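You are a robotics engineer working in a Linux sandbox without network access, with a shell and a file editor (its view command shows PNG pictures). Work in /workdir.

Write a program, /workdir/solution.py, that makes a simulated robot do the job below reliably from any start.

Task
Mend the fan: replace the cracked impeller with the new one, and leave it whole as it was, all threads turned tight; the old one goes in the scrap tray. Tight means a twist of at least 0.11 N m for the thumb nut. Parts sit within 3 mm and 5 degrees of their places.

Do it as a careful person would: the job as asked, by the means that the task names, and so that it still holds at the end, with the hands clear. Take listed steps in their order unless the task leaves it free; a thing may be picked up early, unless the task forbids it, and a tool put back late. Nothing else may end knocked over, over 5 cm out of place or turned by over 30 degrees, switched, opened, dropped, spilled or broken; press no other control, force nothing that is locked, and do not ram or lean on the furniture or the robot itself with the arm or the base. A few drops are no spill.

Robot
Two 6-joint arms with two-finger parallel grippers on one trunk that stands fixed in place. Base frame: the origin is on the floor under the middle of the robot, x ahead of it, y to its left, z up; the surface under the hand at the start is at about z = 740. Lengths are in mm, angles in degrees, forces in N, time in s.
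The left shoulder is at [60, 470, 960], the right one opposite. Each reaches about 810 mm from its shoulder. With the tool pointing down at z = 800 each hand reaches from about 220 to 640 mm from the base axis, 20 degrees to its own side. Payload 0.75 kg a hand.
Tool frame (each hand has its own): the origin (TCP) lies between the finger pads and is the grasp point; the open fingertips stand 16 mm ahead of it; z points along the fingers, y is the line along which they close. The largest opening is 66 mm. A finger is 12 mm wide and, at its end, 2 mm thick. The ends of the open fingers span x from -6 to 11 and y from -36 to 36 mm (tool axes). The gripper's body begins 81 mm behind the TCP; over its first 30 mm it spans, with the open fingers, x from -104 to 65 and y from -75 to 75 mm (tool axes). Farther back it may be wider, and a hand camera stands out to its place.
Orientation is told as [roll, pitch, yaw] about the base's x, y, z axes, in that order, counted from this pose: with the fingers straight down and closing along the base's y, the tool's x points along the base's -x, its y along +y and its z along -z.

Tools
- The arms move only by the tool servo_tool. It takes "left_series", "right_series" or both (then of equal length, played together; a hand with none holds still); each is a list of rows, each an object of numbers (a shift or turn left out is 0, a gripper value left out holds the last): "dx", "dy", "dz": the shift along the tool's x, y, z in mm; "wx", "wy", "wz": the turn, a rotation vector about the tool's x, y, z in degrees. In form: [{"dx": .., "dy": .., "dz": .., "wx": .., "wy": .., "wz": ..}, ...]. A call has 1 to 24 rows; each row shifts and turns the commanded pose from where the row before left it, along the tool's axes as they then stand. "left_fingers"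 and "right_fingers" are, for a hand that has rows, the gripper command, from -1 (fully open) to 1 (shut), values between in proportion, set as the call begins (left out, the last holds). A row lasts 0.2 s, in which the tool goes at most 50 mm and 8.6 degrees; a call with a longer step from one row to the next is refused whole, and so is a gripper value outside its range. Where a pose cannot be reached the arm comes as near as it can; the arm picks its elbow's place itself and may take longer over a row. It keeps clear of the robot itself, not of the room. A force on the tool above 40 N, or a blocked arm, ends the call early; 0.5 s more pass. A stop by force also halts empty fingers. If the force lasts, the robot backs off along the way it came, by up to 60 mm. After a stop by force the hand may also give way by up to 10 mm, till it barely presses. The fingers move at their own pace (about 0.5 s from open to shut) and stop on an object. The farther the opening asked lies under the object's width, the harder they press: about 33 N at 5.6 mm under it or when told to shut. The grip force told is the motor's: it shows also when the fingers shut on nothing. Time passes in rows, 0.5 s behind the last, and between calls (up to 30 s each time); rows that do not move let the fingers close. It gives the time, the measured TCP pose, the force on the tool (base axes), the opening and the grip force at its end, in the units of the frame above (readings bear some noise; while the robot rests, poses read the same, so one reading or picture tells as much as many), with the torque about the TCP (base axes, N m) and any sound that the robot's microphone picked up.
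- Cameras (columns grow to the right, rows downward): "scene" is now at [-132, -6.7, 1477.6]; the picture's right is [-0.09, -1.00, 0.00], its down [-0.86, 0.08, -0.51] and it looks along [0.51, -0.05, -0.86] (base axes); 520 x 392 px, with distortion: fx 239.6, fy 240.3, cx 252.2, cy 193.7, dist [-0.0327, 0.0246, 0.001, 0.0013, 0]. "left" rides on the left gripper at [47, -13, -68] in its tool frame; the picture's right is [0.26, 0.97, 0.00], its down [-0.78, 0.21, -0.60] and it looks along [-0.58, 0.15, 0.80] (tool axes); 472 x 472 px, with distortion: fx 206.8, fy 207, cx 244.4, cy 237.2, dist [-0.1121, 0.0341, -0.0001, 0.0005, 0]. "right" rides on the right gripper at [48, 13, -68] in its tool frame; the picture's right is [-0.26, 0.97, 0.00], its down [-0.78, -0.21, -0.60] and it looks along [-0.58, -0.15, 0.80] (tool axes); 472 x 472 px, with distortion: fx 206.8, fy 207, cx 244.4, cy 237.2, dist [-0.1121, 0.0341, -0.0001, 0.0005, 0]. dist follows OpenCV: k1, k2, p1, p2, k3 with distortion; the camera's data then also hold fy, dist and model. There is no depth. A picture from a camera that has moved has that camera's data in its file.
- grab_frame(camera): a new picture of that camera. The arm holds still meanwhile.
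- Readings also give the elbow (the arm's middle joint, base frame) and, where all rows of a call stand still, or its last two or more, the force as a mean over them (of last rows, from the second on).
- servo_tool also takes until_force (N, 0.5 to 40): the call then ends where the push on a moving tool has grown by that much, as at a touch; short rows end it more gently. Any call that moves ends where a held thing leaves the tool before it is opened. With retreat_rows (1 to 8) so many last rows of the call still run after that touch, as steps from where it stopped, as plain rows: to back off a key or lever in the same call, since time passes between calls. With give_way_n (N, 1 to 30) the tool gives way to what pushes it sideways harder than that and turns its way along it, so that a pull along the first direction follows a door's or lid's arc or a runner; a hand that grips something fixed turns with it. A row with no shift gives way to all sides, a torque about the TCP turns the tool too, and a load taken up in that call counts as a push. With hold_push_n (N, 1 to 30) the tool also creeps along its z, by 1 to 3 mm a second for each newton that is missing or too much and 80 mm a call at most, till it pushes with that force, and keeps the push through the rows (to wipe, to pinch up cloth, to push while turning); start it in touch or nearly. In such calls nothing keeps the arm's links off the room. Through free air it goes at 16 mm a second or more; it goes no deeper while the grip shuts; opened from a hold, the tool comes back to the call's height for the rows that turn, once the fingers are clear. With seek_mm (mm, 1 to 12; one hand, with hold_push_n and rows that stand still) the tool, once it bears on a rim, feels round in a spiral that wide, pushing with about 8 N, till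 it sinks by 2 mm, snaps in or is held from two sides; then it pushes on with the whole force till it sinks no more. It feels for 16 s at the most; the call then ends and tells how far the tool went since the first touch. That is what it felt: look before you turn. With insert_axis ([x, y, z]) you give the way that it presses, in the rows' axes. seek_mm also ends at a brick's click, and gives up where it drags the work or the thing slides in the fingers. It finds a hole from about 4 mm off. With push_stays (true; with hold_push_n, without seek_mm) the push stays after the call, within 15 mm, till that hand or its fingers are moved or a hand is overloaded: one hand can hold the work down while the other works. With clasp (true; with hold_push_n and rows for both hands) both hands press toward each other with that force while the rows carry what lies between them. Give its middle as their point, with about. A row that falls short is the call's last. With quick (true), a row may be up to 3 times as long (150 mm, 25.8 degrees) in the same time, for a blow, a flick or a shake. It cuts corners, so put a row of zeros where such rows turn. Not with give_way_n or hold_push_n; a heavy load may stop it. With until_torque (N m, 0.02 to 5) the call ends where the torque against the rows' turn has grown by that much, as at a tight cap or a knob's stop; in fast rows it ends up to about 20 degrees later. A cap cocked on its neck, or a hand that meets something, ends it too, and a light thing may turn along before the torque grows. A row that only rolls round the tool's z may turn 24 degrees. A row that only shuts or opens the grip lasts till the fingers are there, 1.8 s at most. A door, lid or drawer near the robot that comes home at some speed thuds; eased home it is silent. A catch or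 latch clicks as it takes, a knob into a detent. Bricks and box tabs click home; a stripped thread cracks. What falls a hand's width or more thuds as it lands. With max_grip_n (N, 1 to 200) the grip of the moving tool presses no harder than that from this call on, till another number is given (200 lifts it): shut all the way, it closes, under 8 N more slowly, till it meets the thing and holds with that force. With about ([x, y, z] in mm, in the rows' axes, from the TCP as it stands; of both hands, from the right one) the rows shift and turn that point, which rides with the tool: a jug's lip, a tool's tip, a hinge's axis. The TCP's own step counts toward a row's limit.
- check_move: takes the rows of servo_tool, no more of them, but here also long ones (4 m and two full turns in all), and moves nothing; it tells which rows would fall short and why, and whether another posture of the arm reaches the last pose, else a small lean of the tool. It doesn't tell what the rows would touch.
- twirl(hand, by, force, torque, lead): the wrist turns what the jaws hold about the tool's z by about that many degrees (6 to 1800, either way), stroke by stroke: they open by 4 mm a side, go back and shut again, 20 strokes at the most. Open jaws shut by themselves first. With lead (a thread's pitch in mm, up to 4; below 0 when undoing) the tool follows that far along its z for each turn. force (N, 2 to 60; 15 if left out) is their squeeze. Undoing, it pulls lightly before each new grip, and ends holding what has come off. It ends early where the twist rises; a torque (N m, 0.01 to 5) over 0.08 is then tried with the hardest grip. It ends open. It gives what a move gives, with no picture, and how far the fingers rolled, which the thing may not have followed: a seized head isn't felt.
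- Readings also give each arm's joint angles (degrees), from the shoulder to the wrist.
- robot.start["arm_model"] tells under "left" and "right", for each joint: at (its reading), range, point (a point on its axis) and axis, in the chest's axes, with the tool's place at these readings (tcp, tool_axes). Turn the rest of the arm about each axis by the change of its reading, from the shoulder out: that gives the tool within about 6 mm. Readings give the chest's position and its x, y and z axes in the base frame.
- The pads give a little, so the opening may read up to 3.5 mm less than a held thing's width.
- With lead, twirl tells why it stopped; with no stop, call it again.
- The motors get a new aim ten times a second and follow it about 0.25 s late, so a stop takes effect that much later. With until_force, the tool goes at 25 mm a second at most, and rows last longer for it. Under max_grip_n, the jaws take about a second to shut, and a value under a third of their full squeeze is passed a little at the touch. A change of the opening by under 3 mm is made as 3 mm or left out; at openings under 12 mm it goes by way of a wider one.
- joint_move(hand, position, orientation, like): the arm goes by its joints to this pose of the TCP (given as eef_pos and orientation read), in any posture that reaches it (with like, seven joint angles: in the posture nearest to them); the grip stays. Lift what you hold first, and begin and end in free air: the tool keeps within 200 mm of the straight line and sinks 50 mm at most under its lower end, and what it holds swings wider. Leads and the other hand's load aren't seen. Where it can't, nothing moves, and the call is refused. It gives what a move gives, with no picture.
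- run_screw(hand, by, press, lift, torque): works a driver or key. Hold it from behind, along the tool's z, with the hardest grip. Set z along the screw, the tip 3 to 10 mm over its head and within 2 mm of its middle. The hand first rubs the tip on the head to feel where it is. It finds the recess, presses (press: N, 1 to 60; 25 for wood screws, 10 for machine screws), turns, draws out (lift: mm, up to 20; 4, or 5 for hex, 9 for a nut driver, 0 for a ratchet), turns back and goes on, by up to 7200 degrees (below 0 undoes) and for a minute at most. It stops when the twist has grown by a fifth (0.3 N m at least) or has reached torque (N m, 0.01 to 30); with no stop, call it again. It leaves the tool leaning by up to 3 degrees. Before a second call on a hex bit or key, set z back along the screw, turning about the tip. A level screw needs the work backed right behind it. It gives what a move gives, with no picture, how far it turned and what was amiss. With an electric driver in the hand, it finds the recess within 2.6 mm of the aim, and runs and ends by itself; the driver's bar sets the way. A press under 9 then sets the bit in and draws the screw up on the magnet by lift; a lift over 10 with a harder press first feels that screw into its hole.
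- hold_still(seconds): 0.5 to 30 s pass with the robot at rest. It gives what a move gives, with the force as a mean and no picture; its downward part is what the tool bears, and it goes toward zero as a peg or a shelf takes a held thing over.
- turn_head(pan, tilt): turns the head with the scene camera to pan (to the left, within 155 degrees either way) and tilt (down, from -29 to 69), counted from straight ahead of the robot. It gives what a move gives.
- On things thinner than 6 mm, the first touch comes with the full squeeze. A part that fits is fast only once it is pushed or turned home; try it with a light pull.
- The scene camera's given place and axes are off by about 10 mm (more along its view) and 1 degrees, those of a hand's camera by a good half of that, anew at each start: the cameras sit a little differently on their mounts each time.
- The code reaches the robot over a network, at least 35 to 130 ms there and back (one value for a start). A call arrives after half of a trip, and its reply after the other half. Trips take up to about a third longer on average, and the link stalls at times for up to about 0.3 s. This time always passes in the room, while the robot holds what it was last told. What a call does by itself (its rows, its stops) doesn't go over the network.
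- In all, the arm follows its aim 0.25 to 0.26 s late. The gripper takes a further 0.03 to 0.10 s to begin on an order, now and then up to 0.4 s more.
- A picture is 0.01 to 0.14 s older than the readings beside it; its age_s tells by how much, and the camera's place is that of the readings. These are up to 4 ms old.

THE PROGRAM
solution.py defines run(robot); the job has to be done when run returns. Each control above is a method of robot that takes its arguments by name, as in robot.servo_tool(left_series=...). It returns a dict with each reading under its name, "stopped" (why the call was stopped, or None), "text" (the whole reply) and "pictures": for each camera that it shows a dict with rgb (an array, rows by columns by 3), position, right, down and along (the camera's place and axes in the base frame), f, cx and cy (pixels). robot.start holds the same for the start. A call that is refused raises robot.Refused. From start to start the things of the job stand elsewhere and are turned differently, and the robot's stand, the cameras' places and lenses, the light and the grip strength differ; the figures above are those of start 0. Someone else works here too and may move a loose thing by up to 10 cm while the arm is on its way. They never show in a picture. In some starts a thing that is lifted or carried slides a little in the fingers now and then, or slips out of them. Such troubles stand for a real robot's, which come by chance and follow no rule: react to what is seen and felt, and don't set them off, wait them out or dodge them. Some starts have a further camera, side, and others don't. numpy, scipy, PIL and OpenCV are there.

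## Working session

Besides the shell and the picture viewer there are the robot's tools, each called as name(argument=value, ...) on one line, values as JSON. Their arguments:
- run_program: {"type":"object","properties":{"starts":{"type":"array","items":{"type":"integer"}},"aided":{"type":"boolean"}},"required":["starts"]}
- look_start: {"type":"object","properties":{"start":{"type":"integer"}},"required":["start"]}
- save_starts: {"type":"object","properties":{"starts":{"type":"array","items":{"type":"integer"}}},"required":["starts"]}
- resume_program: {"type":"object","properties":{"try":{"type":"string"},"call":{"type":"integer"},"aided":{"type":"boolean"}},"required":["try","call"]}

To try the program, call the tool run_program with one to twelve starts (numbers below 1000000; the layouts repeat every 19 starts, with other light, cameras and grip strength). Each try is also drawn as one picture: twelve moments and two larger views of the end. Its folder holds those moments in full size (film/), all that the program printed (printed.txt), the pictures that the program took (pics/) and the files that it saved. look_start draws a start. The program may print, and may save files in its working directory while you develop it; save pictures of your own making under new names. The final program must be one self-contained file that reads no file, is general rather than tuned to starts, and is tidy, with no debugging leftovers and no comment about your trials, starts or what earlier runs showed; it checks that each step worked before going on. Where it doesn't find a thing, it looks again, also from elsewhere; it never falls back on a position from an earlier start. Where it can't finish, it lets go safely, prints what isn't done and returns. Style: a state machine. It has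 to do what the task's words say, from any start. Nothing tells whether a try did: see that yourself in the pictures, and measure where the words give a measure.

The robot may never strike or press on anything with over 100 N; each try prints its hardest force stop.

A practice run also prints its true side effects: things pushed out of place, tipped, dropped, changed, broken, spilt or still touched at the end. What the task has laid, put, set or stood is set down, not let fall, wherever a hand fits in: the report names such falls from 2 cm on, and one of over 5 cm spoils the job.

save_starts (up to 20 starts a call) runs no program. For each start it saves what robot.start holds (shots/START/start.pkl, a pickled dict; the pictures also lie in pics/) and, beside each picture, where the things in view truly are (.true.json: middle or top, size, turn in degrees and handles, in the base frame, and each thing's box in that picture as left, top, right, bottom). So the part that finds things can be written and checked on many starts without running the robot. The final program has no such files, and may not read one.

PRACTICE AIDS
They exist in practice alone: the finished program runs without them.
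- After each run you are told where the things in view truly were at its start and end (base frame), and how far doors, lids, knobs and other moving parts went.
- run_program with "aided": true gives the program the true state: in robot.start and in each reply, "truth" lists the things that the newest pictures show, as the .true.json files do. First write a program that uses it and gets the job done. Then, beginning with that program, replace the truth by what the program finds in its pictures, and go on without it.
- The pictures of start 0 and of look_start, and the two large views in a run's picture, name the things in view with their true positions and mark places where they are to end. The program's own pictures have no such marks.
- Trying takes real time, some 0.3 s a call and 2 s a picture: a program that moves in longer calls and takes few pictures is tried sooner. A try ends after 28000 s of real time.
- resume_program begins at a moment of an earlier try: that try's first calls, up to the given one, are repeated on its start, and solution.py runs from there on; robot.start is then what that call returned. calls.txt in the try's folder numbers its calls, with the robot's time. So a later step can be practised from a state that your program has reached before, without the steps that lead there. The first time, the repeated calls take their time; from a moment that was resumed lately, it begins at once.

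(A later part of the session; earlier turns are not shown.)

```bash
cd /workdir/dev; wc -l src/*.py; cat src/a_math.py; cat src/d_arm.py
```

```text
  161 src/a_math.py
  228 src/b_vision.py
  122 src/c_models.py
  252 src/d_arm.py
  280 src/e_bench.py
  203 src/e_strays.py
  451 src/f_job.py
 1697 total
"""Mend the fan: the right hand works, the left hand holds the housing and scraps the old impeller.

Lengths are in mm, angles in degrees, forces in N. Poses are 4 x 4 matrices in the base frame.
"""
from collections import Counter
from contextlib import suppress
from itertools import product
from operator import itemgetter

import cv2
import numpy as np
from numpy.linalg import inv, norm
from scipy.ndimage import gaussian_filter, gaussian_filter1d, map_coordinates
from scipy.spatial import ConvexHull
from scipy.spatial.transform import Rotation

TABLE_Z = 740.0
first = itemgetter(0)


class Trouble(Exception):
    """A step did not work; the state that raised it is tried again."""


# ---------------------------------------------------------------- poses

def turn(vector):
    return Rotation.from_rotvec(np.array(vector, float), degrees=True).as_matrix()


def turn_of(R):
    return Rotation.from_matrix(R).as_rotvec(degrees=True)


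def frame(p=(0, 0, 0), R=None):
    T = np.eye(4)
    T[:3, 3] = p
    if R is not None:
        T[:3, :3] = R
    return T


def flat(x, y, z=0.0, yaw=0.0):
    return frame((x, y, z), turn((0, 0, yaw)))


def twist(v):
    return frame(v[:3], turn(v[3:]))


def twist_of(T):
    return np.r_[T[:3, 3], turn_of(T[:3, :3])]


def apply(T, X):
    return np.asarray(X, float) @ T[:3, :3].T + T[:3, 3]


def raised(T, dz):
    return frame((0, 0, dz)) @ T


def bearing(v):
    return np.degrees(np.arctan2(v[1], v[0]))


def yaw_of(T):
    return bearing(T[:, 0])


def tilt_of(T):
    return np.degrees(np.arccos(np.clip(T[2, 2], -1, 1)))


def apart(A, B):
    return norm(A[:2, 3] - B[:2, 3])


def wrap(angle, period=360.0):
    return (angle + period / 2) % period - period / 2


def on_the_table(T):
    return flat(*T[:2, 3], TABLE_Z, yaw_of(T))


def between(A, B, t):
    """The level pose that lies the share t of the way from A to B."""
    return flat(*(A[:3, 3] + t * (B[:3, 3] - A[:3, 3])), yaw_of(A) + t * wrap(yaw_of(B) - yaw_of(A)))


# ---------------------------------------------------------------- arm geometry

SHOULDER = {'left': np.array([60.0, 470.0, 960.0]), 'right': np.array([60.0, -470.0, 960.0])}
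MIRROR = {'left': np.array([-1, 1, 1, -1, 1, -1]), 'right': np.ones(6)}
UPPER_ARM, UPPER_RISE, FOREARM, WRIST = 305.84, 78.78, 300.0, 200.0
LINKS = ((2, (0, 0, 0)), (1, (59.5, 0, 300.0)), (1, (FOREARM, 0, 0)), (0, (0, 0, 0)), (1, (0, 0, 0)), (0, (WRIST, 0, 0)))
TOOL_ON_WRIST = np.array([[0.0, 0, 1], [0, 1, 0], [-1, 0, 0]])
DOWN = np.diag([-1.0, 1.0, -1.0])
TIP = 15.5
EASY_STRETCH = 582.0


def forward(side, q):
    """Tool pose and Jacobian (per radian) at the joint angles q."""
    T, axes, points = frame(SHOULDER[side]), [], []
    for angle, (axis, link) in zip(q * MIRROR[side] - (0, 0, 90, 0, 0, 0), LINKS):
        axes.append(T[:3, axis])
        points.append(T[:3, 3])
        T = T @ frame(R=turn(np.eye(3)[axis] * angle)) @ frame(link)
    axes = np.array(axes) * MIRROR[side][:, None]
    return T @ frame(R=TOOL_ON_WRIST), np.vstack([np.cross(axes, T[:3, 3] - np.array(points)).T, axes.T])


def tool_at(side, q):
    return forward(side, q)[0]


def joints_for(side, T, fourth=0.0):
    """Joint angles for the tool pose T; where a straight wrist leaves the fourth open, it stays near the one given."""
    wrist = apply(T, (0, 0, -WRIST)) - SHOULDER[side]
    d = min(norm(wrist), UPPER_ARM + FOREARM - 0.5)
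    rise = bearing((norm(wrist[:2]), wrist[2]))
    upper = rise + np.degrees(np.arccos((UPPER_ARM ** 2 + d * d - FOREARM ** 2) / (2 * UPPER_ARM * d)))
    fore = rise - np.degrees(np.arccos((FOREARM ** 2 + d * d - UPPER_ARM ** 2) / (2 * FOREARM * d)))
    R = (turn((0, 0, bearing(wrist))) @ turn((0, -fore, 0))).T @ T[:3, :3] @ TOOL_ON_WRIST.T
    spin = fourth * MIRROR[side][3]
    _, aside, under = turn((-spin, 0, 0)) @ R[:, 0]
    spin += bearing((under ** 2 + 4e-4, -aside * under))
    R = turn((-spin, 0, 0)) @ R
    bend = bearing((R[0, 0], -R[2, 0]))
    roll = bearing((turn((0, -bend, 0)) @ R)[1:, 1])
    return np.array([bearing(wrist), UPPER_RISE - upper, 90 - fore - UPPER_RISE + upper, spin, bend, roll]) * MIRROR[side]


def stretch(side, T):
    return norm(apply(T, (0, 0, -WRIST)) - SHOULDER[side])


def range_of(side, T):
    return norm(T[:2, 3] - SHOULDER[side][:2])


def heading_to(side, p):
    return bearing(np.asarray(p)[:2] - SHOULDER[side][:2])


def pointing(tip, heading, lean=0.0, roll=0.0, across=2.5):
    """Tool pose with the fingertips at tip, leaning from the vertical so that they point towards heading."""
    R = turn((0, 0, heading)) @ turn((0, -lean, 0)) @ DOWN @ turn((0, 0, roll))
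    return frame(tip, R) @ frame((-across, 0, -TIP))


def reaching(side, tip, roll=0.0):
    """The most upright tool pose with which the arm has its fingertips at tip."""
    for lean in range(0, 60, 2):
        T = pointing(tip, heading_to(side, tip), lean, roll)
        if stretch(side, T) < EASY_STRETCH:
            return T
    raise Trouble('a place is out of reach')


# ---------------------------------------------------------------- arms

STIFFNESS = np.array([100.0, 250.0, 270.0, 20.0, 110.0, 9.0])
PLAY = np.array([0.15, 0.8, 0.33, 0.12, 0.08, 0.06])
OFFSET_SPREAD = np.array([1.0, 1.0, 1.0, 2.5, 2.5, 3.0])
OFFSET_DRIFT = np.array([0.1, 0.2, 0.3, 0.3, 0.3, 0.2])
ROW_KEYS = ('dx', 'dy', 'dz', 'wx', 'wy', 'wz')


class Stopped(Trouble):
    """The robot ended a move early."""


class Arm:
    """One arm.

    q are the joint angles as read and aim those commanded. A moving joint trails its aim by its play, which is
    learned in free air. offset is what the hand camera finds the readings to be off by.
    """

    def __init__(self, robot, side):
        self.robot, self.side, self.other = robot, side, None
        self.read(robot.start)
        self.aim = self.q.copy()
        self.mount = inv(tool_at(side, self.q)) @ camera_pose(robot.start['pictures'][side])
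        self.offset = np.zeros(6)
        self.doubt()
        self.play = PLAY.copy()
        self.lag_cov = np.tile(np.diag([0.5, 0.1]) ** 2, (6, 1, 1))
        self.load = self.held = None
        self.heard = ''

    def doubt(self):
        """Take the offset as unknown; cov is that of the offset and of the thing last tracked."""
        self.cov = np.diag(np.r_[OFFSET_SPREAD, 1, 1, 1] ** 2)

    def read(self, reply):
        side = self.side
        R = Rotation.from_euler('xyz', reply[side + '_orientation'], degrees=True).as_matrix() @ DOWN
        self.q = joints_for(side, frame(reply[side + '_eef_pos'], R), reply[side + '_joint angles'][4])
        self.width = reply[side + '_width']
        self.force = np.array(reply[side + '_force'], float)
        self.torque = np.array(reply[side + '_torque'], float)

    @property
    def pose(self):
        return tool_at(self.side, self.q + self.offset)

    @property
    def load_pose(self):
        return self.pose @ self.held

    def send(self, aims, **options):
        poses = [tool_at(self.side, q) for q in [self.aim, *aims]]
        rows = [dict(zip(ROW_KEYS, map(float, twist_of(inv(a) @ b)))) for a, b in zip(poses, poses[1:])]
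        for i in range(0, len(rows), 24):
            reply = self.robot.servo_tool(**{self.side + '_series': rows[i:i + 24]}, **options)
            self.aim = aims[i:i + 24][-1].copy()
            self.heard += ' '.join(part for part in reply['text'].split('\n') if part.startswith('heard'))
            for arm in (self, self.other):
                arm.read(reply)
                miss = twist_of(inv(tool_at(arm.side, arm.aim)) @ tool_at(arm.side, arm.felt_aim()))
                if reply['stopped'] or norm(miss[:3]) > 12 or norm(miss[3:]) > 3:
                    note(resync=(arm.side, miss))
                    arm.aim = arm.felt_aim()
            if reply['stopped']:
                raise Stopped(reply['stopped'].split(';')[0])
            if 'would meet' in reply['text']:
                raise Trouble('the %s arm would meet the robot' % self.side)

    def ramp(self, aim, rows, **options):
        self.send(list(np.linspace(self.aim, aim, rows + 1)[1:]), **options)

    def path(self, T, step):
        """Joint angles along the straight line to T; the tool rolls evenly, within the last joint's range."""
        here, start = self.pose, self.q + self.offset
        goal, slip = joints_for(self.side, T), start - joints_for(self.side, here)
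        swing = np.degrees(np.arccos(np.clip(here[:3, 2] @ T[:3, 2], -1, 1)))
        spin = abs(goal - start)[[0, 3, 5]].sum()
        n = int(np.ceil(max(1, norm(T[:3, 3] - here[:3, 3]) / step, np.hypot(swing, spin) / 6.0)))
        path = []

        def roll_of(q):
            return q[5] + q[3] * np.cos(np.radians(q[4]))
        for t in np.arange(1, n + 1) / n:
            axis = here[:3, 2] + t * (T[:3, 2] - here[:3, 2])
            R = Rotation.align_vectors([axis], [here[:3, 2]])[0].as_matrix() @ here[:3, :3]
            q = joints_for(self.side, frame(here[:3, 3] + t * (T[:3, 3] - here[:3, 3]), R)) + (1 - t) * slip
            q[5] += (1 - t) * roll_of(start) + t * roll_of(goal) - roll_of(q)
            path.append(q - self.offset)
        return path

    def move(self, T, step=25.0, free=True):
        """Go straight to T, leading each joint by its play, and leave the joints unloaded there."""
        before, q = self.q.copy(), self.q.copy()
        lead, way, aims = self.aim - self.q, np.zeros(6), []
        for goal in self.path(T, step):
            moving = abs(goal - q) > 0.03
            way[moving] = np.sign(goal - q)[moving]
            lead[moving] = (way * self.play)[moving]
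            q[moving] = goal[moving]
            aims.append(q + lead)
        self.send([(self.aim + aims[0]) / 2] + aims + [aims[-1]] * 3 + [q])
        went = norm(self.q - before)
        self.lag_cov += np.diag([0.04 + 0.01 * went, 0.005 + 0.001 * went]) ** 2
        self.cov[:6, :6] += np.diag(OFFSET_DRIFT ** 2) * min(went, 60.0) / 30.0
        for j, felt in enumerate(self.felt_aim()):
            self.learn(j, 0, felt, 0.25)
            if free and way[j]:
                self.learn(j, way[j], self.q[j] + way[j] * self.play[j] - lead[j], 0.2)
        note(goal=T, pose=self.pose, play=self.play.copy())

    def strain(self, wrench):
        """How far each joint yields to a force and a torque (N mm) at the TCP."""
        return np.degrees(forward(self.side, self.q)[1].T @ wrench / 1000 / STIFFNESS)

    def felt_aim(self):
        """Where the aims lie, to judge by the motors' torques."""
        weight = self.load.weight if self.load else 0
        return self.q - self.strain(np.r_[self.force + (0, 0, weight), 1000 * self.torque])

    def learn(self, joint, way, aim, noise):
        """Weigh in a measure of a joint's aim; one taken from a move that way also tells of its play."""
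        h, cov = np.array([1.0, way]), self.lag_cov[joint]
        gain = cov @ h / (h @ cov @ h + noise ** 2)
        change = gain * np.clip(self.aim[joint] - aim, -1.5, 1.5)
        self.aim[joint] -= change[0]
        self.play[joint] = np.clip(self.play[joint] + change[1], 0.4 * PLAY[joint], 1.8 * PLAY[joint])
        cov -= np.outer(gain, h @ cov)

    def settle(self, T, across=0.8, along=1.5, point=(0, 0, TIP), tries=8):
        """Correct until the given point of the tool is where T wants it, across and along the vertical."""
        for _ in range(tries):
            miss = apply(self.pose, point) - apply(T, point)
            if norm(miss[:2]) < across and abs(miss[2]) < along and norm(turn_of((inv(T) @ self.pose)[:3, :3])) < 1.0:
                return
            self.move(T, 10.0)

    def lower(self, T, lag=2.5, step=2.0):
        """Go down to T in short steps; True where something stopped the hand first."""
        for z in np.r_[np.arange(self.pose[2, 3] - step, T[2, 3], -step), T[2, 3]]:
            for _ in range(3):
                self.move(raised(T, z - T[2, 3]), free=False)
                if self.pose[2, 3] < z + lag:
                    break
            else:
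                return True
        return False

    def fingers(self, width):
        self.send([self.aim] * 4, **{self.side + '_fingers': float(np.clip(1 - width / 33.0, -1, 1))})

    def push(self, force, at=(0, 0, 0)):
        """Add to the force that the tool puts on what it touches."""
        self.ramp(self.aim + self.strain(np.r_[force, np.cross(self.pose[:3, :3] @ np.array(at, float), force)]), 3)

    def press(self, newtons, at=(0, 0, TIP)):
        """Bear straight down with about that force."""
        for _ in range(10):
            missing = self.force - (0, 0, newtons)
            if abs(missing[2]) < 2.5 and norm(missing[:2]) < 7:
                return True
            self.push(np.clip(missing * (0.5, 0.5, 0.8), -9, 9), at)
        return abs(self.force[2] - newtons) < 6

    def slacken(self):
        self.ramp(self.q, 3)

    def roll(self, angle, pace=20.0, **options):
        """Turn the last joint alone to that angle."""
        self.ramp(np.r_[self.aim[:5], angle], int(abs(angle - self.aim[5]) / pace) + 1, **options)

    def look(self):
        view = View(self.robot.grab_frame(camera=self.side)['pictures'][self.side])
        view.blockers = moved(inv(self.mount), finger_solids(self.width))
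        view.blockers += moved(inv(self.pose @ self.mount) @ self.other.pose, finger_solids(self.other.width) + GRIPPER_BODY)
        note(q=self.q.copy(), offset=self.offset.copy(), mount=self.mount, width=self.width, side=self.side)
        return view

    def calibrate(self):
        """Find how the hand camera sits on its mount, from the open fingers in its picture."""
        view = self.look()
        view.blockers = []
        edges, img, given = finger_edges(self.width), view.shade('brightest'), inv(self.mount)
        shifts = grid(15, 1.0, np.arange(-20, 21, 4)) @ given[:3, :3]
        rough = given @ search(view, np.log(img + 8), given, lambda eye: edges, shifts, gap=3, cap=0.6)[1]
        x, _, share = fit(view, img, lambda x: twist(x) @ given, lambda eye: edges, np.diag([5, 5, 5, 0.4, 0.4, 0.4]) ** 2,
                          twist_of(rough @ self.mount), (6, 3, 2, 1.5))
        note(share=share)
        if share < 0.6:
            return False
        self.mount = inv(twist(x) @ given)
        return True

    def track(self, view, thing, slack):
        """Refine both the pose of a resting thing and the arm's offset; slack is how far the thing may be off."""
        cov = self.cov.copy()
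        if slack:
            cov[6:], cov[:, 6:] = 0, 0
        cov[6:, 6:] += np.eye(3) * max(slack, 0.2) ** 2
        guess, img, span = thing.pose, view.shade(thing.shade), min(2 * slack + 6, 28)
        shifts = grid(span, max(1.0, span / 14), np.arange(-16, 17, 8) if slack > 6 else (0,))

        def camera(x):
            return tool_at(self.side, self.q + self.offset + x[:6]) @ self.mount

        def shifted(x):
            return flat(x[6], x[7]) @ guess @ flat(0, 0, 0, x[8])

        def place(x):
            return inv(camera(x)) @ shifted(x)

        def fit_from(x, reaches):
            seen = camera(x) @ place(np.zeros(9))
            x[6:] = *(seen - guess)[:2, 3], wrap(yaw_of(seen) - yaw_of(guess))
            rough = search(view, img, place(x), thing.edges, shifts, thing.yaws if slack > 3 else (0,))[1]
            rise = guess[2, 3] - seen[2, 3] - rough[2, 3]
            x[:6] += np.degrees(np.linalg.lstsq(forward(self.side, self.q)[1], (0, 0, rise, 0, 0, 0), rcond=1e-4)[0])
            x[6:] += *(shifted(x)[:2, :2] @ rough[:2, 3]), yaw_of(rough)
            return fit(view, img, place, thing.edges, cov, x, reaches)
        best = fit_from(np.zeros(9), (6, 4, 3, 2, 1.5) if slack > 2 else (3, 2, 1.5))
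        for draw in np.random.default_rng(0).multivariate_normal(np.zeros(9), cov, 10 * (slack > 6)):
            if best[2] < 0.8:
                best = max(best, fit_from(draw, (16, 12, 8, 6, 4, 3, 2, 1.5)), key=lambda result: result[2])
        x, cov, share = best
        note(share=share, x=x, obj=shifted(x), name=thing.name)
        if share < 0.57:
            return False
        thing.pose, self.offset, self.cov = shifted(x), self.offset + x[:6], cov
        return True

    def gauge(self, view):
        """Refine how the load sits in the fingers, then let it hide what lies behind it."""
        load, img = self.load, view.shade(self.load.shade)
        grip = frame((0, 0, load.top - load.depth / 2))

        def held(x):
            return self.held @ grip @ twist(x) @ inv(grip)

        def fit_from(heights):
            rough = search(view, img, inv(self.mount) @ self.held, load.edges, grid(2, 1.0, heights), load.yaws)[1]
            return fit(view, img, lambda x: inv(self.mount) @ held(x), load.edges,
                       np.diag([1.0, 1.0, 2.0, 1.5, 1.5, 4.0]) ** 2, twist_of(rough), (3, 2, 1.5))
        x, _, share = max(fit_from((0,)), fit_from((-4, -3, -2)), fit_from((-8, -7, -6, -5)), key=lambda result: result[2])
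        note(gauge=(share, x), held=self.held)
        if share < 0.42:
            return False
        self.held = held(x)
        view.blockers += moved(inv(self.mount) @ self.held, load.solids)
        return True
```

```bash
cd /workdir/dev; cat src/e_bench.py
```

```text
# ---------------------------------------------------------------- finding, taking and putting down

CLEAR_Z = TABLE_Z + 120
NEAREST_X = 250.0
EMPTY_WIDTH = 9.0
NEAR_HOLD, FAR_HOLD = (60.5, 40.5), (70.0, 52.0)
HOLD_LEAN, HOLD_ROLL = 33.0, 160.0
DIAGONAL = 33.8


class Bench:
    """The two arms, the things on the table, and the handling that all steps share."""

    def __init__(self, robot):
        self.robot = robot
        self.left, self.right = Arm(robot, 'left'), Arm(robot, 'right')
        self.left.other, self.right.other = self.right, self.left
        self.tray = Thing('scrap tray', (80, 80), 25, 'pale', 0.6)
        self.fan = Thing('fan', (110, 75), 89, 'pale', 0.55, closed_fan_edges, 'blue', (), 32, 13, range(-9, 10, 3), 4.0)
        self.guard = Thing('guard', (63.5,), 56, 'pale', 0.4, guard_edges, 'blue', GUARD_SOLIDS, 32, 13, np.arange(-15, 15, 1.5), 0.5)
        self.nut = Thing('thumb nut', (13,), 14, 'dark', 0.35, nut_edges, 'brightest', NUT_SOLIDS, 25, 9.5, most_tilt=152)
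        self.old = Thing('cracked impeller', (48,), 32, 'yellow', 0.3, hub_edges, 'red', IMPELLER_SOLIDS, 26, 11)
        self.new = Thing('new impeller', (48,), 32, 'blue', 0.35, hub_edges, 'blue', IMPELLER_SOLIDS, 26, 11)
        self.parts = (self.guard, self.old, self.new, self.nut)
        self.things = (self.tray, self.fan) + self.parts
        self.guard.on_fan = self.nut.on_fan = self.old.on_fan = True
        self.impeller = self.old
        self.holding = False
        self.fan_way = []
        self.scene_error = np.eye(4)
        self.chance = np.random.default_rng(0)

    def arm_for(self, part):
        return self.left if part is self.old else self.right

    def on_table(self, but=None):
        return [t for t in self.things
                if t.pose is not None and not t.on_fan and t not in (but, self.left.load, self.right.load)]

    def set_guard(self, on):
        self.guard.on_fan = on
        self.fan.edges, self.fan.top = (closed_fan_edges, 89) if on else (open_fan_edges, 64)

    def seat(self, height):
        return raised(self.fan.pose, height)

    # seeing

    def spot(self, view, camera, thing, within=None):
        """Find a thing roughly by its colour and outline, anywhere or near its last place."""
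        top = TopView(view, camera, min(0.7 * thing.top, 12 if thing is self.fan else 20))
        for other in self.on_table(but=thing):
            if thing.colour in ('pale', 'dark') and not (thing is self.tray and other is self.old):
                top.blank(other.pose, np.add(other.half, 0 if len(other.half) == 2 else 6))
        allowed = top.xy[..., 0] < (700 if thing.colour == 'pale' else 800)
        if within:
            allowed &= norm(top.xy - thing.pose[:2, 3], axis=-1) < within
        period = {self.fan: 180, self.tray: 90}.get(thing, 1)
        score, pose = top.best(thing.colour, thing.half, np.arange(0, period, 5), allowed)
        note(spot=(thing.name, score, pose))
        if score < thing.least_score:
            return False
        yaw = 0.0 if thing.pose is None else yaw_of(thing.pose)
        thing.pose = flat(*pose[:3, 3], yaw + (wrap(yaw_of(pose) - yaw, period) if period > 1 else 0))
        return True

    def survey(self, things):
        """Look for things with the scene camera, the arms out of its way."""
        self.rest(self.right)
        self.rest(self.left)
        for pan, tilt in ((0, 55), (-15, 48), (15, 48)):
            self.robot.turn_head(pan=pan, tilt=tilt)
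            view = View(self.robot.grab_frame(camera='scene')['pictures']['scene'])
            things = [t for t in things if not self.spot(view, self.scene_error @ view.pose, t)]
            if not things:
                return
        raise Trouble('the %s is not to be seen' % things[0].name)

    def find(self, arm, thing):
        """Bring an empty hand over a thing on the table and locate it."""
        thing.lost_at = thing.pose
        for attempt in range(6):
            if attempt == 3:
                self.survey([thing])
            last = thing.pose
            above = last[:3, 3] + (0, 0, thing.top + (150 if thing.edges is None else 70) + 50 * (attempt % 3 == 2))
            self.travel(arm, reaching(arm.side, above, (0, 0, 70)[attempt % 3]), opening=66)
            view = arm.look()
            if self.spot(view, arm.pose @ arm.mount, thing, 170) and apart(last, thing.pose) < 45:
                if thing.edges is None or arm.track(view, thing, 25):
                    thing.lost_at = None
                    return view
        raise Trouble('the %s was not found' % thing.name)

    def watch(self, arm, thing, slack=2.0):
        """Look again at a thing that is close below the hand, and at what the hand holds."""
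        self.check_load(arm)
        view = arm.look()
        if arm.load and not arm.gauge(view):
            raise Trouble('the %s does not sit in the fingers as it should' % arm.load.name)
        if not (arm.track(view, thing, slack) or arm.track(view, thing, 12)):
            raise Trouble('the %s is not where it was' % thing.name)
        return view

    # moving

    def clear_height(self, arm, T):
        """How high the TCP has to be for the hand and its load to pass over what lies on the way to T."""
        if not arm.load:
            return CLEAR_Z + TIP
        way = np.linspace(arm.load_pose[:2, 3], (T @ arm.held)[:2, 3], 40)
        reach = max(arm.load.half[0], 40) + 20
        top = max([t.top for t in self.on_table() if t.gap(way).min() < reach], default=5)
        droop = arm.load.half[0] * norm(arm.load_pose[:2, 2])
        return TABLE_Z + top + 10 + droop + arm.pose[2, 3] - arm.load_pose[2, 3]

    def travel(self, arm, T, opening=None):
        """Go to T: up, across and down."""
        if apart(arm.pose, T) > 20:
            z = self.clear_height(arm, T)
            if arm.pose[2, 3] < z - 3:
                arm.move(raised(arm.pose, z - arm.pose[2, 3]), 12)
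            if T[2, 3] < z:
                arm.move(raised(T, z - T[2, 3]))
        arm.move(T, 25 if apart(arm.pose, T) > 20 else 12)
        if opening is not None and abs(arm.width - opening) > 3:
            arm.fingers(opening)
        self.check_load(arm)

    def rest(self, arm):
        if arm is self.left:
            self.stop_holding()
        place = SHOULDER[arm.side] * (1, 1.02, 1) + (340, 0, -25)
        if norm(apply(arm.pose, (0, 0, TIP)) - place) > 40:
            self.travel(arm, pointing(place, 0, 20))

    def check_load(self, arm):
        if arm.load and arm.width < EMPTY_WIDTH:
            raise Trouble('the %s slipped out of the fingers' % arm.load.name)

    # taking and putting

    def grasp_for(self, side, thing, poses, across=2.5):
        """Lean and tool pose, in the thing's axes, of the most upright grasp that reaches all its poses."""
        tip = apply(poses[0], (0, 0, thing.top - thing.depth))
        heading = heading_to(side, tip) * np.clip((tip[0] - NEAREST_X) / 70, 0, 1)
        for lean in range(0, 56, 2):
            for swing in sorted(range(-50, 51, 10), key=abs):
                grasp = inv(poses[0]) @ pointing(tip, heading + swing, lean, 0, across)
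                if all(stretch(side, raised(pose, dz) @ grasp) < EASY_STRETCH for pose in poses for dz in (0, 30)):
                    return lean, grasp
        return 90, None

    def grip(self, arm, thing, grasp, height=None):
        """Shut the fingers on a thing on the table, or on a part of the fan that sits at that height."""
        if grasp is None:
            raise Trouble('the %s is out of reach' % thing.name)

        def target():
            return (thing.pose if height is None else self.seat(height)) @ grasp
        seen = thing if height is None else self.fan
        self.travel(arm, raised(target(), thing.depth + 22), opening=thing.width + 20)
        self.watch(arm, seen, 3)
        arm.settle(raised(target(), thing.depth + 6), across=1.5, along=3)
        if arm.lower(raised(target(), 1), lag=3.5, step=6):
            raise Trouble('the fingers landed on something at the %s' % thing.name)
        self.watch(arm, seen, 1 if height is not None else 0)
        arm.settle(target(), along=1.2)
        thing.pose = target() @ inv(grasp)
        self.shut_on(arm, thing)

    def shut_on(self, arm, thing):
        arm.fingers(0)
        if not thing.width - 5 < arm.width < thing.width + 2:
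            raise Trouble('the fingers did not get hold of the %s' % thing.name)

    def carry(self, arm, thing):
        """From here on the gripped thing rides with the hand."""
        held = inv(arm.pose) @ thing.pose
        arm.load, arm.held = thing, frame((0, -apply(held, (0, 0, thing.top - thing.depth / 2))[1], 0)) @ held
        thing.on_fan = False

    def pick_up(self, arm, thing, grasp):
        self.grip(arm, thing, grasp)
        self.carry(arm, thing)
        arm.move(raised(arm.pose, 16), 4, free=False)
        self.check_load(arm)

    def lift_off(self, arm, impeller, grasp):
        self.grip(arm, impeller, grasp, IMPELLER_SEAT)
        self.carry(arm, impeller)
        arm.move(raised(arm.pose, SHAFT_TOP - IMPELLER_SEAT + 12), 4, free=False)
        self.watch(arm, self.fan, 3)

    def facing(self, arm, source, p):
        """The pose at p for a round thing, turned as far as the arm swings from source to there."""
        swing = heading_to(arm.side, p) - heading_to(arm.side, source[:3, 3])
        return flat(*p, yaw_of(source) + swing)

    def put_down(self, arm, pose):
        """Set the load down at pose and let go."""
        self.travel(arm, raised(pose, 14) @ inv(arm.held))
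        arm.settle(raised(pose, 10) @ inv(arm.held), across=1.5, along=3, tries=4)
        landed = arm.lower(raised(pose, -15) @ inv(arm.held))
        self.check_load(arm)
        note(landed=arm.load_pose[2, 3] - pose[2, 3])
        if not landed or arm.load_pose[2, 3] > pose[2, 3] + 15:
            raise Trouble('the %s did not come to stand where it should' % arm.load.name)
        self.let_go(arm)

    def let_go(self, arm, lost=False):
        """Open the fingers where they are and lift them clear."""
        load = arm.load
        if load:
            load.pose = on_the_table(arm.load_pose)
            if lost or load.lost_at is not None:
                load.lost_at = arm.load_pose
        arm.load = None
        arm.slacken()
        arm.fingers(min(arm.width + 18, 66))
        arm.slacken()
        arm.move(raised(arm.pose, 35), 8, free=False)

    def free_spot(self, arm, thing, near):
        """A place on the table for a round thing, well within the arm's reach and clear of the others."""
        xy = grid(600, 10)[:, :2]
        outward = xy - SHOULDER[arm.side][:2]
        reach = norm(outward, axis=1)
        under_hand = xy - outward / (reach[:, None] + 1) * (0 if thing.lost_at is None else 80)
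        gaps = [t.gap(p) for t in self.on_table(but=thing) for p in (xy, under_hand)]
        gaps += [footprint_gap(pose, self.fan.half, xy) for pose in self.fan_way]
        own_side = (xy[:, 1] - self.fan.pose[1, 3]) * np.sign(SHOULDER[arm.side][1])
        room = np.min(gaps + [xy[:, 0] - NEAREST_X, 720 - xy[:, 0], 620 - abs(xy[:, 1]), own_side], 0)
        cost = norm(xy - near[:2], axis=1) + 12 * np.maximum(max(thing.half[0], 30) + 55 - room, 0)
        cost += 20 * np.maximum(abs(reach - 440) - 100, 0)
        return np.r_[xy[cost.argmin()], TABLE_Z]

    def park(self, arm, near=None):
        """Stand the load on a free spot; the hand leans so that one that is held askew comes upright."""
        here, axis = arm.load_pose, arm.held[:3, 2]
        spot = self.free_spot(arm, arm.load, here[:3, 3] if near is None else near)
        pose = self.facing(arm, here, spot)
        if arm.load.lost_at is not None:
            lean = np.clip(bearing((-axis[2], -axis[0])), 0, 44) if abs(axis[1]) < 0.7 else 0
            R = (pointing(spot, heading_to(arm.side, spot), lean) @ arm.held)[:3, :3]
            pose = frame(spot + (0, 0, arm.load.half[0] * norm(R[:2, 2]) + arm.load.top * max(-R[2, 2], 0)), R)
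        self.put_down(arm, pose)

    # holding the housing down

    def hold_pose(self, corner):
        """The left hand's pose for pressing on the plate, on the diagonal that points to its shoulder."""
        to_shoulder = apply(inv(self.fan.pose), SHOULDER['left'])
        tip = apply(self.fan.pose, (*(np.sign(to_shoulder[:2]) * corner), PLATE_TOP + 3))
        return pointing(tip, heading_to('left', tip), HOLD_LEAN, HOLD_ROLL, 3.3)

    def hold_fan(self, corner, newtons):
        """Press the housing onto the table with the left fingertips."""
        arm = self.left

        def backed_off(distance):
            return self.hold_pose(corner) @ frame((0, 0, -distance))
        self.stop_holding()
        self.travel(arm, raised(self.hold_pose(corner), 115), opening=0)
        self.watch(arm, self.fan, 12)
        arm.move(backed_off(50), 12)
        self.holding = True
        arm.move(backed_off(14), 8)
        arm.settle(raised(self.hold_pose(corner), 8), across=1.5, along=3, tries=5)
        landed = arm.lower(raised(self.hold_pose(corner), -12), lag=3.0, step=3.0)
        if not landed or abs(arm.pose[2, 3] - self.hold_pose(corner)[2, 3]) > 7 or not arm.press(newtons):
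            raise Trouble('the left hand does not bear on the plate')

    def stop_holding(self):
        if self.holding:
            self.holding = False
            self.left.slacken()
            self.left.move(self.left.pose @ frame((0, 0, -60)), 10, free=False)
```

```bash
cd /workdir/dev; cat src/e_strays.py; cat build.sh; cat wrap.py; cat xslip.py
```

```text
# ---------------------------------------------------------------- parts that were dropped

def tilts(most, step):
    """Turns that tip the vertical every way, by up to that angle."""
    return [turn(angle * way) for angle in np.arange(0, most + 1, step)
            for way in ring(1, 0, int(1 + 360 * np.sin(np.radians(angle)) / step))[:, :3]]


def dark_level(img):
    return 0.75 * np.percentile(img, 65)


def darkness(view, T):
    """How much of a nut at T (camera axes) is dark in the picture."""
    X, img = apply(T, NUT_BODY), view.shade('brightest')
    dark = sample(img, view.project(X[view.shows(X)])) < dark_level(img)
    return dark.sum() / max(len(dark), 1)


def refine(shots, thing, pose, edges, reaches, spread=4.0):
    """Fit a pose, tilt and all, to pairs of view and camera pose: how well it suits the better views, and the pose."""
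    cov, shares = np.diag(spread * np.array([1, 1, 1, 3, 3, 1])) ** 2, []

    def shifted(x):
        return pose @ flat(0, 0, thing.top) @ twist(x) @ flat(0, 0, -thing.top)
    for view, camera in shots:
        img = view.shade(thing.shade)
        if edges is guard_edges:
            pose = pose @ search(view, img, inv(camera) @ pose, edges, grid(0, 1), thing.yaws)[1]
        x, cov, share = fit(view, img, lambda x: inv(camera) @ shifted(x), edges, cov + 1.5 * np.eye(6), np.zeros(6), reaches)
        pose = shifted(x)
        if edges is nut_edges:
            share = np.sqrt(share) * darkness(view, inv(camera) @ pose)
        shares.append(share)
    return np.mean(sorted(shares)[-2:]), pose


def locate(shots, thing, place):
    """The pose of a part that lies tilted or on top of something within 70 mm of place, or None."""
    rough_edges = knob_edges if thing.edges is guard_edges else thing.edges
    shifts, guesses = grid(70, 2.0, np.arange(-24, 35, 11.5)), []
    for k, (view, camera) in enumerate(shots):
        img = view.shade(thing.shade)
        if thing.edges is nut_edges:
            img = np.minimum(img, 1.1 * dark_level(img))
        for R in tilts(min(thing.most_tilt, 90), 22):
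            pose = frame((*place[:2, 3], TABLE_Z + thing.top + 24), R) @ flat(0, 0, -thing.top, yaw_of(thing.lost_at))
            score, shift = search(view, img, inv(camera) @ pose, rough_edges, shifts @ pose[:3, :3])
            guesses.append((score, shots[k:] + shots[:k], pose @ shift))
    results = []
    for _, ordered, pose in sorted(guesses, key=first)[-14:]:
        for edges, reaches in product((rough_edges, thing.edges, thing.edges), ((6, 4, 3, 2), (3, 2, 1.5))):
            share, pose = refine(ordered, thing, pose, edges, reaches)
        results.append((share, pose))
    share, pose = max(results, key=first)
    note(located=(share, pose, tilt_of(pose)))
    if share < 0.75:
        return None
    return pose if pose[:3, 2] @ (thing.lost_at[:3, 2] + (0, 0, 0.5)) > 0 else thing.overturned(pose)


class Retriever(Bench):
    """Finds parts that have gone astray and stands them on the table again."""

    def retrieve(self):
        for _ in range(8):
            strays = [part for part in self.parts if part.lost_at is not None]
            if not strays:
                return
            self.retrieve_part(strays[0])
        raise Trouble('the %s does not come to stand' % strays[0].name)

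    def retrieve_part(self, part):
        """Take one step towards having the part upright on the table or in its place on the fan."""
        arm, impeller = self.arm_for(part), self.impeller
        if not self.hunt(arm, part):
            if part is self.nut:
                self.move_aside(impeller)
            raise Trouble('the %s is not to be seen' % part.name)
        middle = apply(part.pose, (0, 0, part.top / 2))
        height, level = middle[2] - part.top / 2 - TABLE_Z, tilt_of(part.pose) < 10
        off_axis = norm(middle[:2] - self.fan.pose[:2, 3])
        seat = {self.guard: GUARD_SEAT, self.nut: SHAFT_TOP * impeller.on_fan}.get(part, IMPELLER_SEAT)
        room = min(t.gap(middle) for t in self.on_table(but=part)) - part.half[0]
        under_blades = off_axis < 56 and height < 32 if impeller.on_fan else impeller.gap(middle) < 0 and height < 3
        note(stray=(part.name, height, off_axis, tilt_of(part.pose), room))
        if level and off_axis < 4 and height < seat + 4:
            part.on_fan, part.lost_at = True, None
            self.set_guard(self.guard.on_fan)
        elif level and height < 6 and room > 25:
            part.pose, part.lost_at = on_the_table(part.pose), None
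        elif part is self.nut and under_blades:
            self.move_aside(impeller)
        else:
            self.pick_stray(arm, part)
            self.park(arm)

    def move_aside(self, impeller):
        """Stand an impeller that may cover the nut somewhere else, within the right arm's reach."""
        arm = self.arm_for(impeller)
        if impeller.on_fan:
            self.rest(arm.other)
            self.find(arm, self.fan)
            self.nut.pose = self.fan.pose
            self.lift_off(arm, impeller, self.grasp_for(arm.side, impeller, [self.seat(IMPELLER_SEAT)])[1])
        else:
            self.nut.pose = self.nut.lost_at = impeller.lost_at = impeller.pose
            if not self.hunt(arm, impeller):
                return
            self.pick_stray(arm, impeller)
        self.park(arm, SHOULDER['right'] if arm is self.left else None)

    def hiding_places(self, arm, part):
        yield part.lost_at
        if self.spot(arm.look(), arm.pose @ arm.mount, part, 250):
            yield part.pose
        yield from [t.pose for t in self.on_table(but=part) if t in self.parts]
        yield from [self.fan.pose @ flat(x, 0) for x in (0, 80, -80)]
        with suppress(Trouble):
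            self.survey([part])
            yield part.pose

    def hunt(self, arm, part):
        """Look at one place after another, from three sides each."""
        self.rest(arm.other)
        part.pose, seen = on_the_table(part.lost_at), []
        for place in self.hiding_places(arm, part):
            if range_of(arm.side, place) > 730 or any(apart(place, other) < 35 for other in seen):
                continue
            seen.append(place)
            self.travel(arm, reaching(arm.side, (*place[:2, 3], TABLE_Z + part.top + 100)), opening=66)
            views = []
            for roll in (-120, 120, 0):
                arm.roll(roll)
                views.append((arm.look(), arm.q))
                arm.track(views[-1][0], self.fan, 3)
            pose = locate([(view, tool_at(arm.side, q + arm.offset) @ arm.mount) for view, q in views], part, place)
            if pose is not None:
                part.pose = part.lost_at = pose
                return True
        part.pose = on_the_table(part.lost_at)
        return False

    def relief(self, points, but):
        """The height of whatever stands under the points."""
        x, y, _ = abs(apply(inv(self.fan.pose), points)).T
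        r = np.hypot(x, y)
        levels = [((x < 112) & (y < 77), PLATE_TOP), ((abs(x - 108) < 4) & (y < 77), FLANGE_TOP), (r < 21, IMPELLER_SEAT),
                  (abs(r - 58) < 4, SHROUD_TOP), (r < 5, SHAFT_TOP), (abs(self.tray.gap(points) + 2) < 5, self.tray.top)]
        levels += [(t.gap(points) < 0, 0.6 * t.top) for t in self.on_table(but=but) if t in self.parts]
        return TABLE_Z + np.max([where * height for where, height in levels], 0)

    def stray_grasps(self, part):
        """Tool poses that shut across a tilted part, each with the width it would hold and how little it is liked."""
        axis = part.pose[:3, 2]
        for R in tilts(48, 8):
            z = -R[:, 2]
            angle = np.degrees(np.arccos(np.clip(-z @ axis, -1, 1)))
            if not 3 < angle < part.most_tilt:
                continue
            y = np.cross(axis, z) / norm(np.cross(axis, z))
            ways = [(y, part.top - part.depth / 2 if angle < 75 else part.top / 2, part.width, 0.3 * angle)]
            if abs(angle - 90) < 8:
                ways += [(s * np.cross(y, z), part.top / 2, part.top, 60) for s in (1, -1)]
            for (y, height, width, cost), across in product(ways, (3.0, -1.0)):
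                T = frame(apply(part.pose, (0, 0, height)), np.c_[np.cross(y, z), y, z]) @ frame((-across, 0, part.depth / 2 - TIP))
                yield T, width, cost + 0.5 * tilt_of(R) + 40 * abs(y[2]) - 2 * across

    def pick_stray(self, arm, part):
        """Grip a part as it lies, with the fingers as clear of the housing as can be, and lift it."""
        choices = []
        for T, width, cost in self.stray_grasps(part):
            if stretch(arm.side, T) < EASY_STRETCH + 10 and abs(joints_for(arm.side, T)[5]) < 170:
                for margin in (10, 18):
                    points = apply(T, hand_points(width + margin))
                    clashes = (points[:, 2] < self.relief(points, part)).sum()
                    choices.append((cost - margin + 4 * clashes + self.chance.uniform(0, 8), T, width, margin))
        if not choices:
            raise Trouble('the %s is out of reach' % part.name)
        cost, T, width, margin = min(choices, key=first)
        note(choice=(cost, tilt_of(T @ frame(R=DOWN)), joints_for(arm.side, T)[5], width, margin, len(choices)))
        grasp = inv(part.pose) @ T
        arm.move(raised(T, max(CLEAR_Z - T[2, 3], 50)))
        arm.fingers(width + margin)
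        for height in (40, 22):
            arm.settle(raised(part.pose @ grasp, height), across=1.5, along=3)
            view = arm.look()
            arm.track(view, self.fan, 1)
            share, pose = refine([(view, arm.pose @ arm.mount)], part, part.pose, part.edges, (6, 4, 3, 2, 1.5), 2.0)
            note(glimpse=(share, pose[:3, 3] - part.pose[:3, 3]))
            if share > 0.6:
                grasp = inv(pose) @ frame(apply(pose - part.pose, (0, 0, part.top))) @ part.pose @ grasp
                part.pose = pose
        arm.settle(raised(part.pose @ grasp, 16), across=1.0, along=3)
        arm.lower(part.pose @ grasp, lag=3.0, step=4.0)
        note(short=arm.pose[:3, 3] - (part.pose @ grasp)[:3, 3])
        arm.fingers(0)
        if not width - 5 < arm.width < width + 6:
            raise Trouble('the fingers did not get hold of the %s' % part.name)
        self.carry(arm, part)
        arm.move(raised(arm.pose, 50), 4, free=False)
        self.check_load(arm)
#!/bin/bash
# build.sh [max_trouble] [stop_state] [extra file]
cd /workdir/dev; (cat src/*.py; echo "MAX_TROUBLE=${1:-99}; STOP_AT='${2:-none}'"; cat ${3:-/dev/null} wrap.py) > ../solution.py; cat src/*.py > all.py; echo "def note(**kw): pass" >> all.py; python3 -c "import ast;ast.parse(open('/workdir/solution.py').read())"; python3 -m pyflakes all.py 2>/dev/null

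import pickle, time, traceback, sys, copy, base64
_LOG = []
def _snapshot(job):
    plain = lambda o: {k: copy.deepcopy(v) for k, v in vars(o).items() if isinstance(v, (np.ndarray, float, int, bool, str, type(None)))}
    return dict(job=plain(job), arms=[plain(a) for a in (job.left, job.right)], things=[plain(t) for t in job.things])
def note(**kw):
    if 'state' in kw: kw['snap'] = _snapshot(sys._getframe(1).f_locals['job'])
    if _LOG: _LOG[-1][3].setdefault('n', []).append(kw)
    if 'trouble' in kw:
        print('   at call', len(_LOG) - 1)
        if sum('trouble' in k for e in _LOG for k in e[3].get('n', [])) >= MAX_TROUBLE: raise SystemExit
    if kw.get('state') == STOP_AT: raise SystemExit
class Logged:
    def __init__(self, robot):
        self.r = robot; self.start = robot.start; self.Refused = robot.Refused; _LOG.clear(); _LOG.append(('start', {}, robot.start, {}))
        if 'RESUME' in globals():
            self.start = dict(RESUME['start'])
    def __getattr__(self, name):
        def call(**kw):
            t = time.process_time(); x = getattr(self.r, name)(**kw); _LOG.append((name, kw, x, {'cpu': t})); return x
        return call
if 'RESUME_B64' in globals():
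    RESUME = pickle.loads(base64.b64decode(RESUME_B64))
    def look_around(self):
        s = RESUME['snap']; vars(self).update(s['job'])
        for o, d in zip((self.left, self.right) + self.things, s['arms'] + s['things']): vars(o).update(d)
        self.set_guard(self.guard.on_fan); self.calibrated = {self.left, self.right}
        return getattr(self, RESUME['state'])
    Job.look_around = look_around
_run = run
def run(robot):
    t0 = time.time()
    try: _run(Logged(robot))
    except SystemExit: pass
    except Exception: print(traceback.format_exc()[-700:])
    finally:
        for e in _LOG:
            for p in (e[2].get('pictures') or {}).values():
                if isinstance(p.get('rgb'), np.ndarray): p['rgb'] = cv2.imencode('.jpg', p['rgb'], [cv2.IMWRITE_JPEG_QUALITY, 97, cv2.IMWRITE_JPEG_SAMPLING_FACTOR, cv2.IMWRITE_JPEG_SAMPLING_FACTOR_444])[1].tobytes()
        pickle.dump(_LOG, open('log.pkl', 'wb')); print('real', round(time.time() - t0), 'calls', len(_LOG) - 1, 'cpu', round(time.process_time()))
_send = Arm.send
_S = dict(plan=None, state=None, job=None)
_note = note if 'note' in globals() else None
CASES = globals().get('CASES') or [('fan', 'bring_fan_in'), ('guard', 'pull_guard'), ('thumb nut', 'undo_nut'), ('cracked impeller', 'scrap_old'),
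         ('new impeller', 'fit_new'), ('thumb nut', 'do_up_nut'), ('guard', 'fit_guard'), ('fan', 'put_fan_back')]
_init = Job.__init__
def __init__(self, robot):
    _init(self, robot); _S['job'] = self
    rng = np.random.default_rng(int(time.time() * 1000) % 100000 + int(abs(robot.start['left_eef_pos'][0] * 1000 + robot.start['right_eef_pos'][1] * 77)))
    _S['plan'] = {CASES[k]: (rng.uniform(0, 4) if rng.random() < 0.25 else rng.uniform(8, 130)) for k in rng.permutation(len(CASES))[:globals().get('DROPS', 3)]}
    print('plan', {k[1]: round(v) for k, v in _S['plan'].items()})
Job.__init__ = __init__
def _state():
    for e in _LOG[::-1]:
        for n in e[3].get('n', [])[::-1]:
            if 'state' in n: return n['state']
def send(self, aims, **options):
    job = _S['job']; key = (self.load.name, _state()) if self.load else None
    if key in _S['plan'] and len(aims) > 4 and not options and self.load.lost_at is None:
        r0 = _S['plan'][key]; outward = key[1] in ('pull_guard', 'undo_nut', 'scrap_old')
        for k, aim in enumerate(aims):
            P = tool_at(self.side, aim + self.offset) @ self.held; r = apart(P, job.fan.pose); h = P[2, 3] - TABLE_Z
            if key[0] == 'fan': hit = h > 9 and r > r0 / 4 - 1
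            else: hit = h > (SHAFT_TOP + 4 if r < 8 else 12) and ((r > r0 or r0 < 4) if outward else r < r0 + 1)
            if hit:
                del _S['plan'][key]
                _send(self, aims[:k + 1] + [aims[k]] * 2)
                for w in (self.width + 8, 0):
                    with suppress(Trouble): _send(self, [self.aim] * 4, **{self.side + '_fingers': float(np.clip(1 - w / 33.0, -1, 1))})
                note(dropped=(key, r, h, self.width)); print('DROP', key, round(r), round(h), 'call', len(_LOG) - 1)
                raise Stopped('injected')
    _send(self, aims, **options)
Arm.send = send
```

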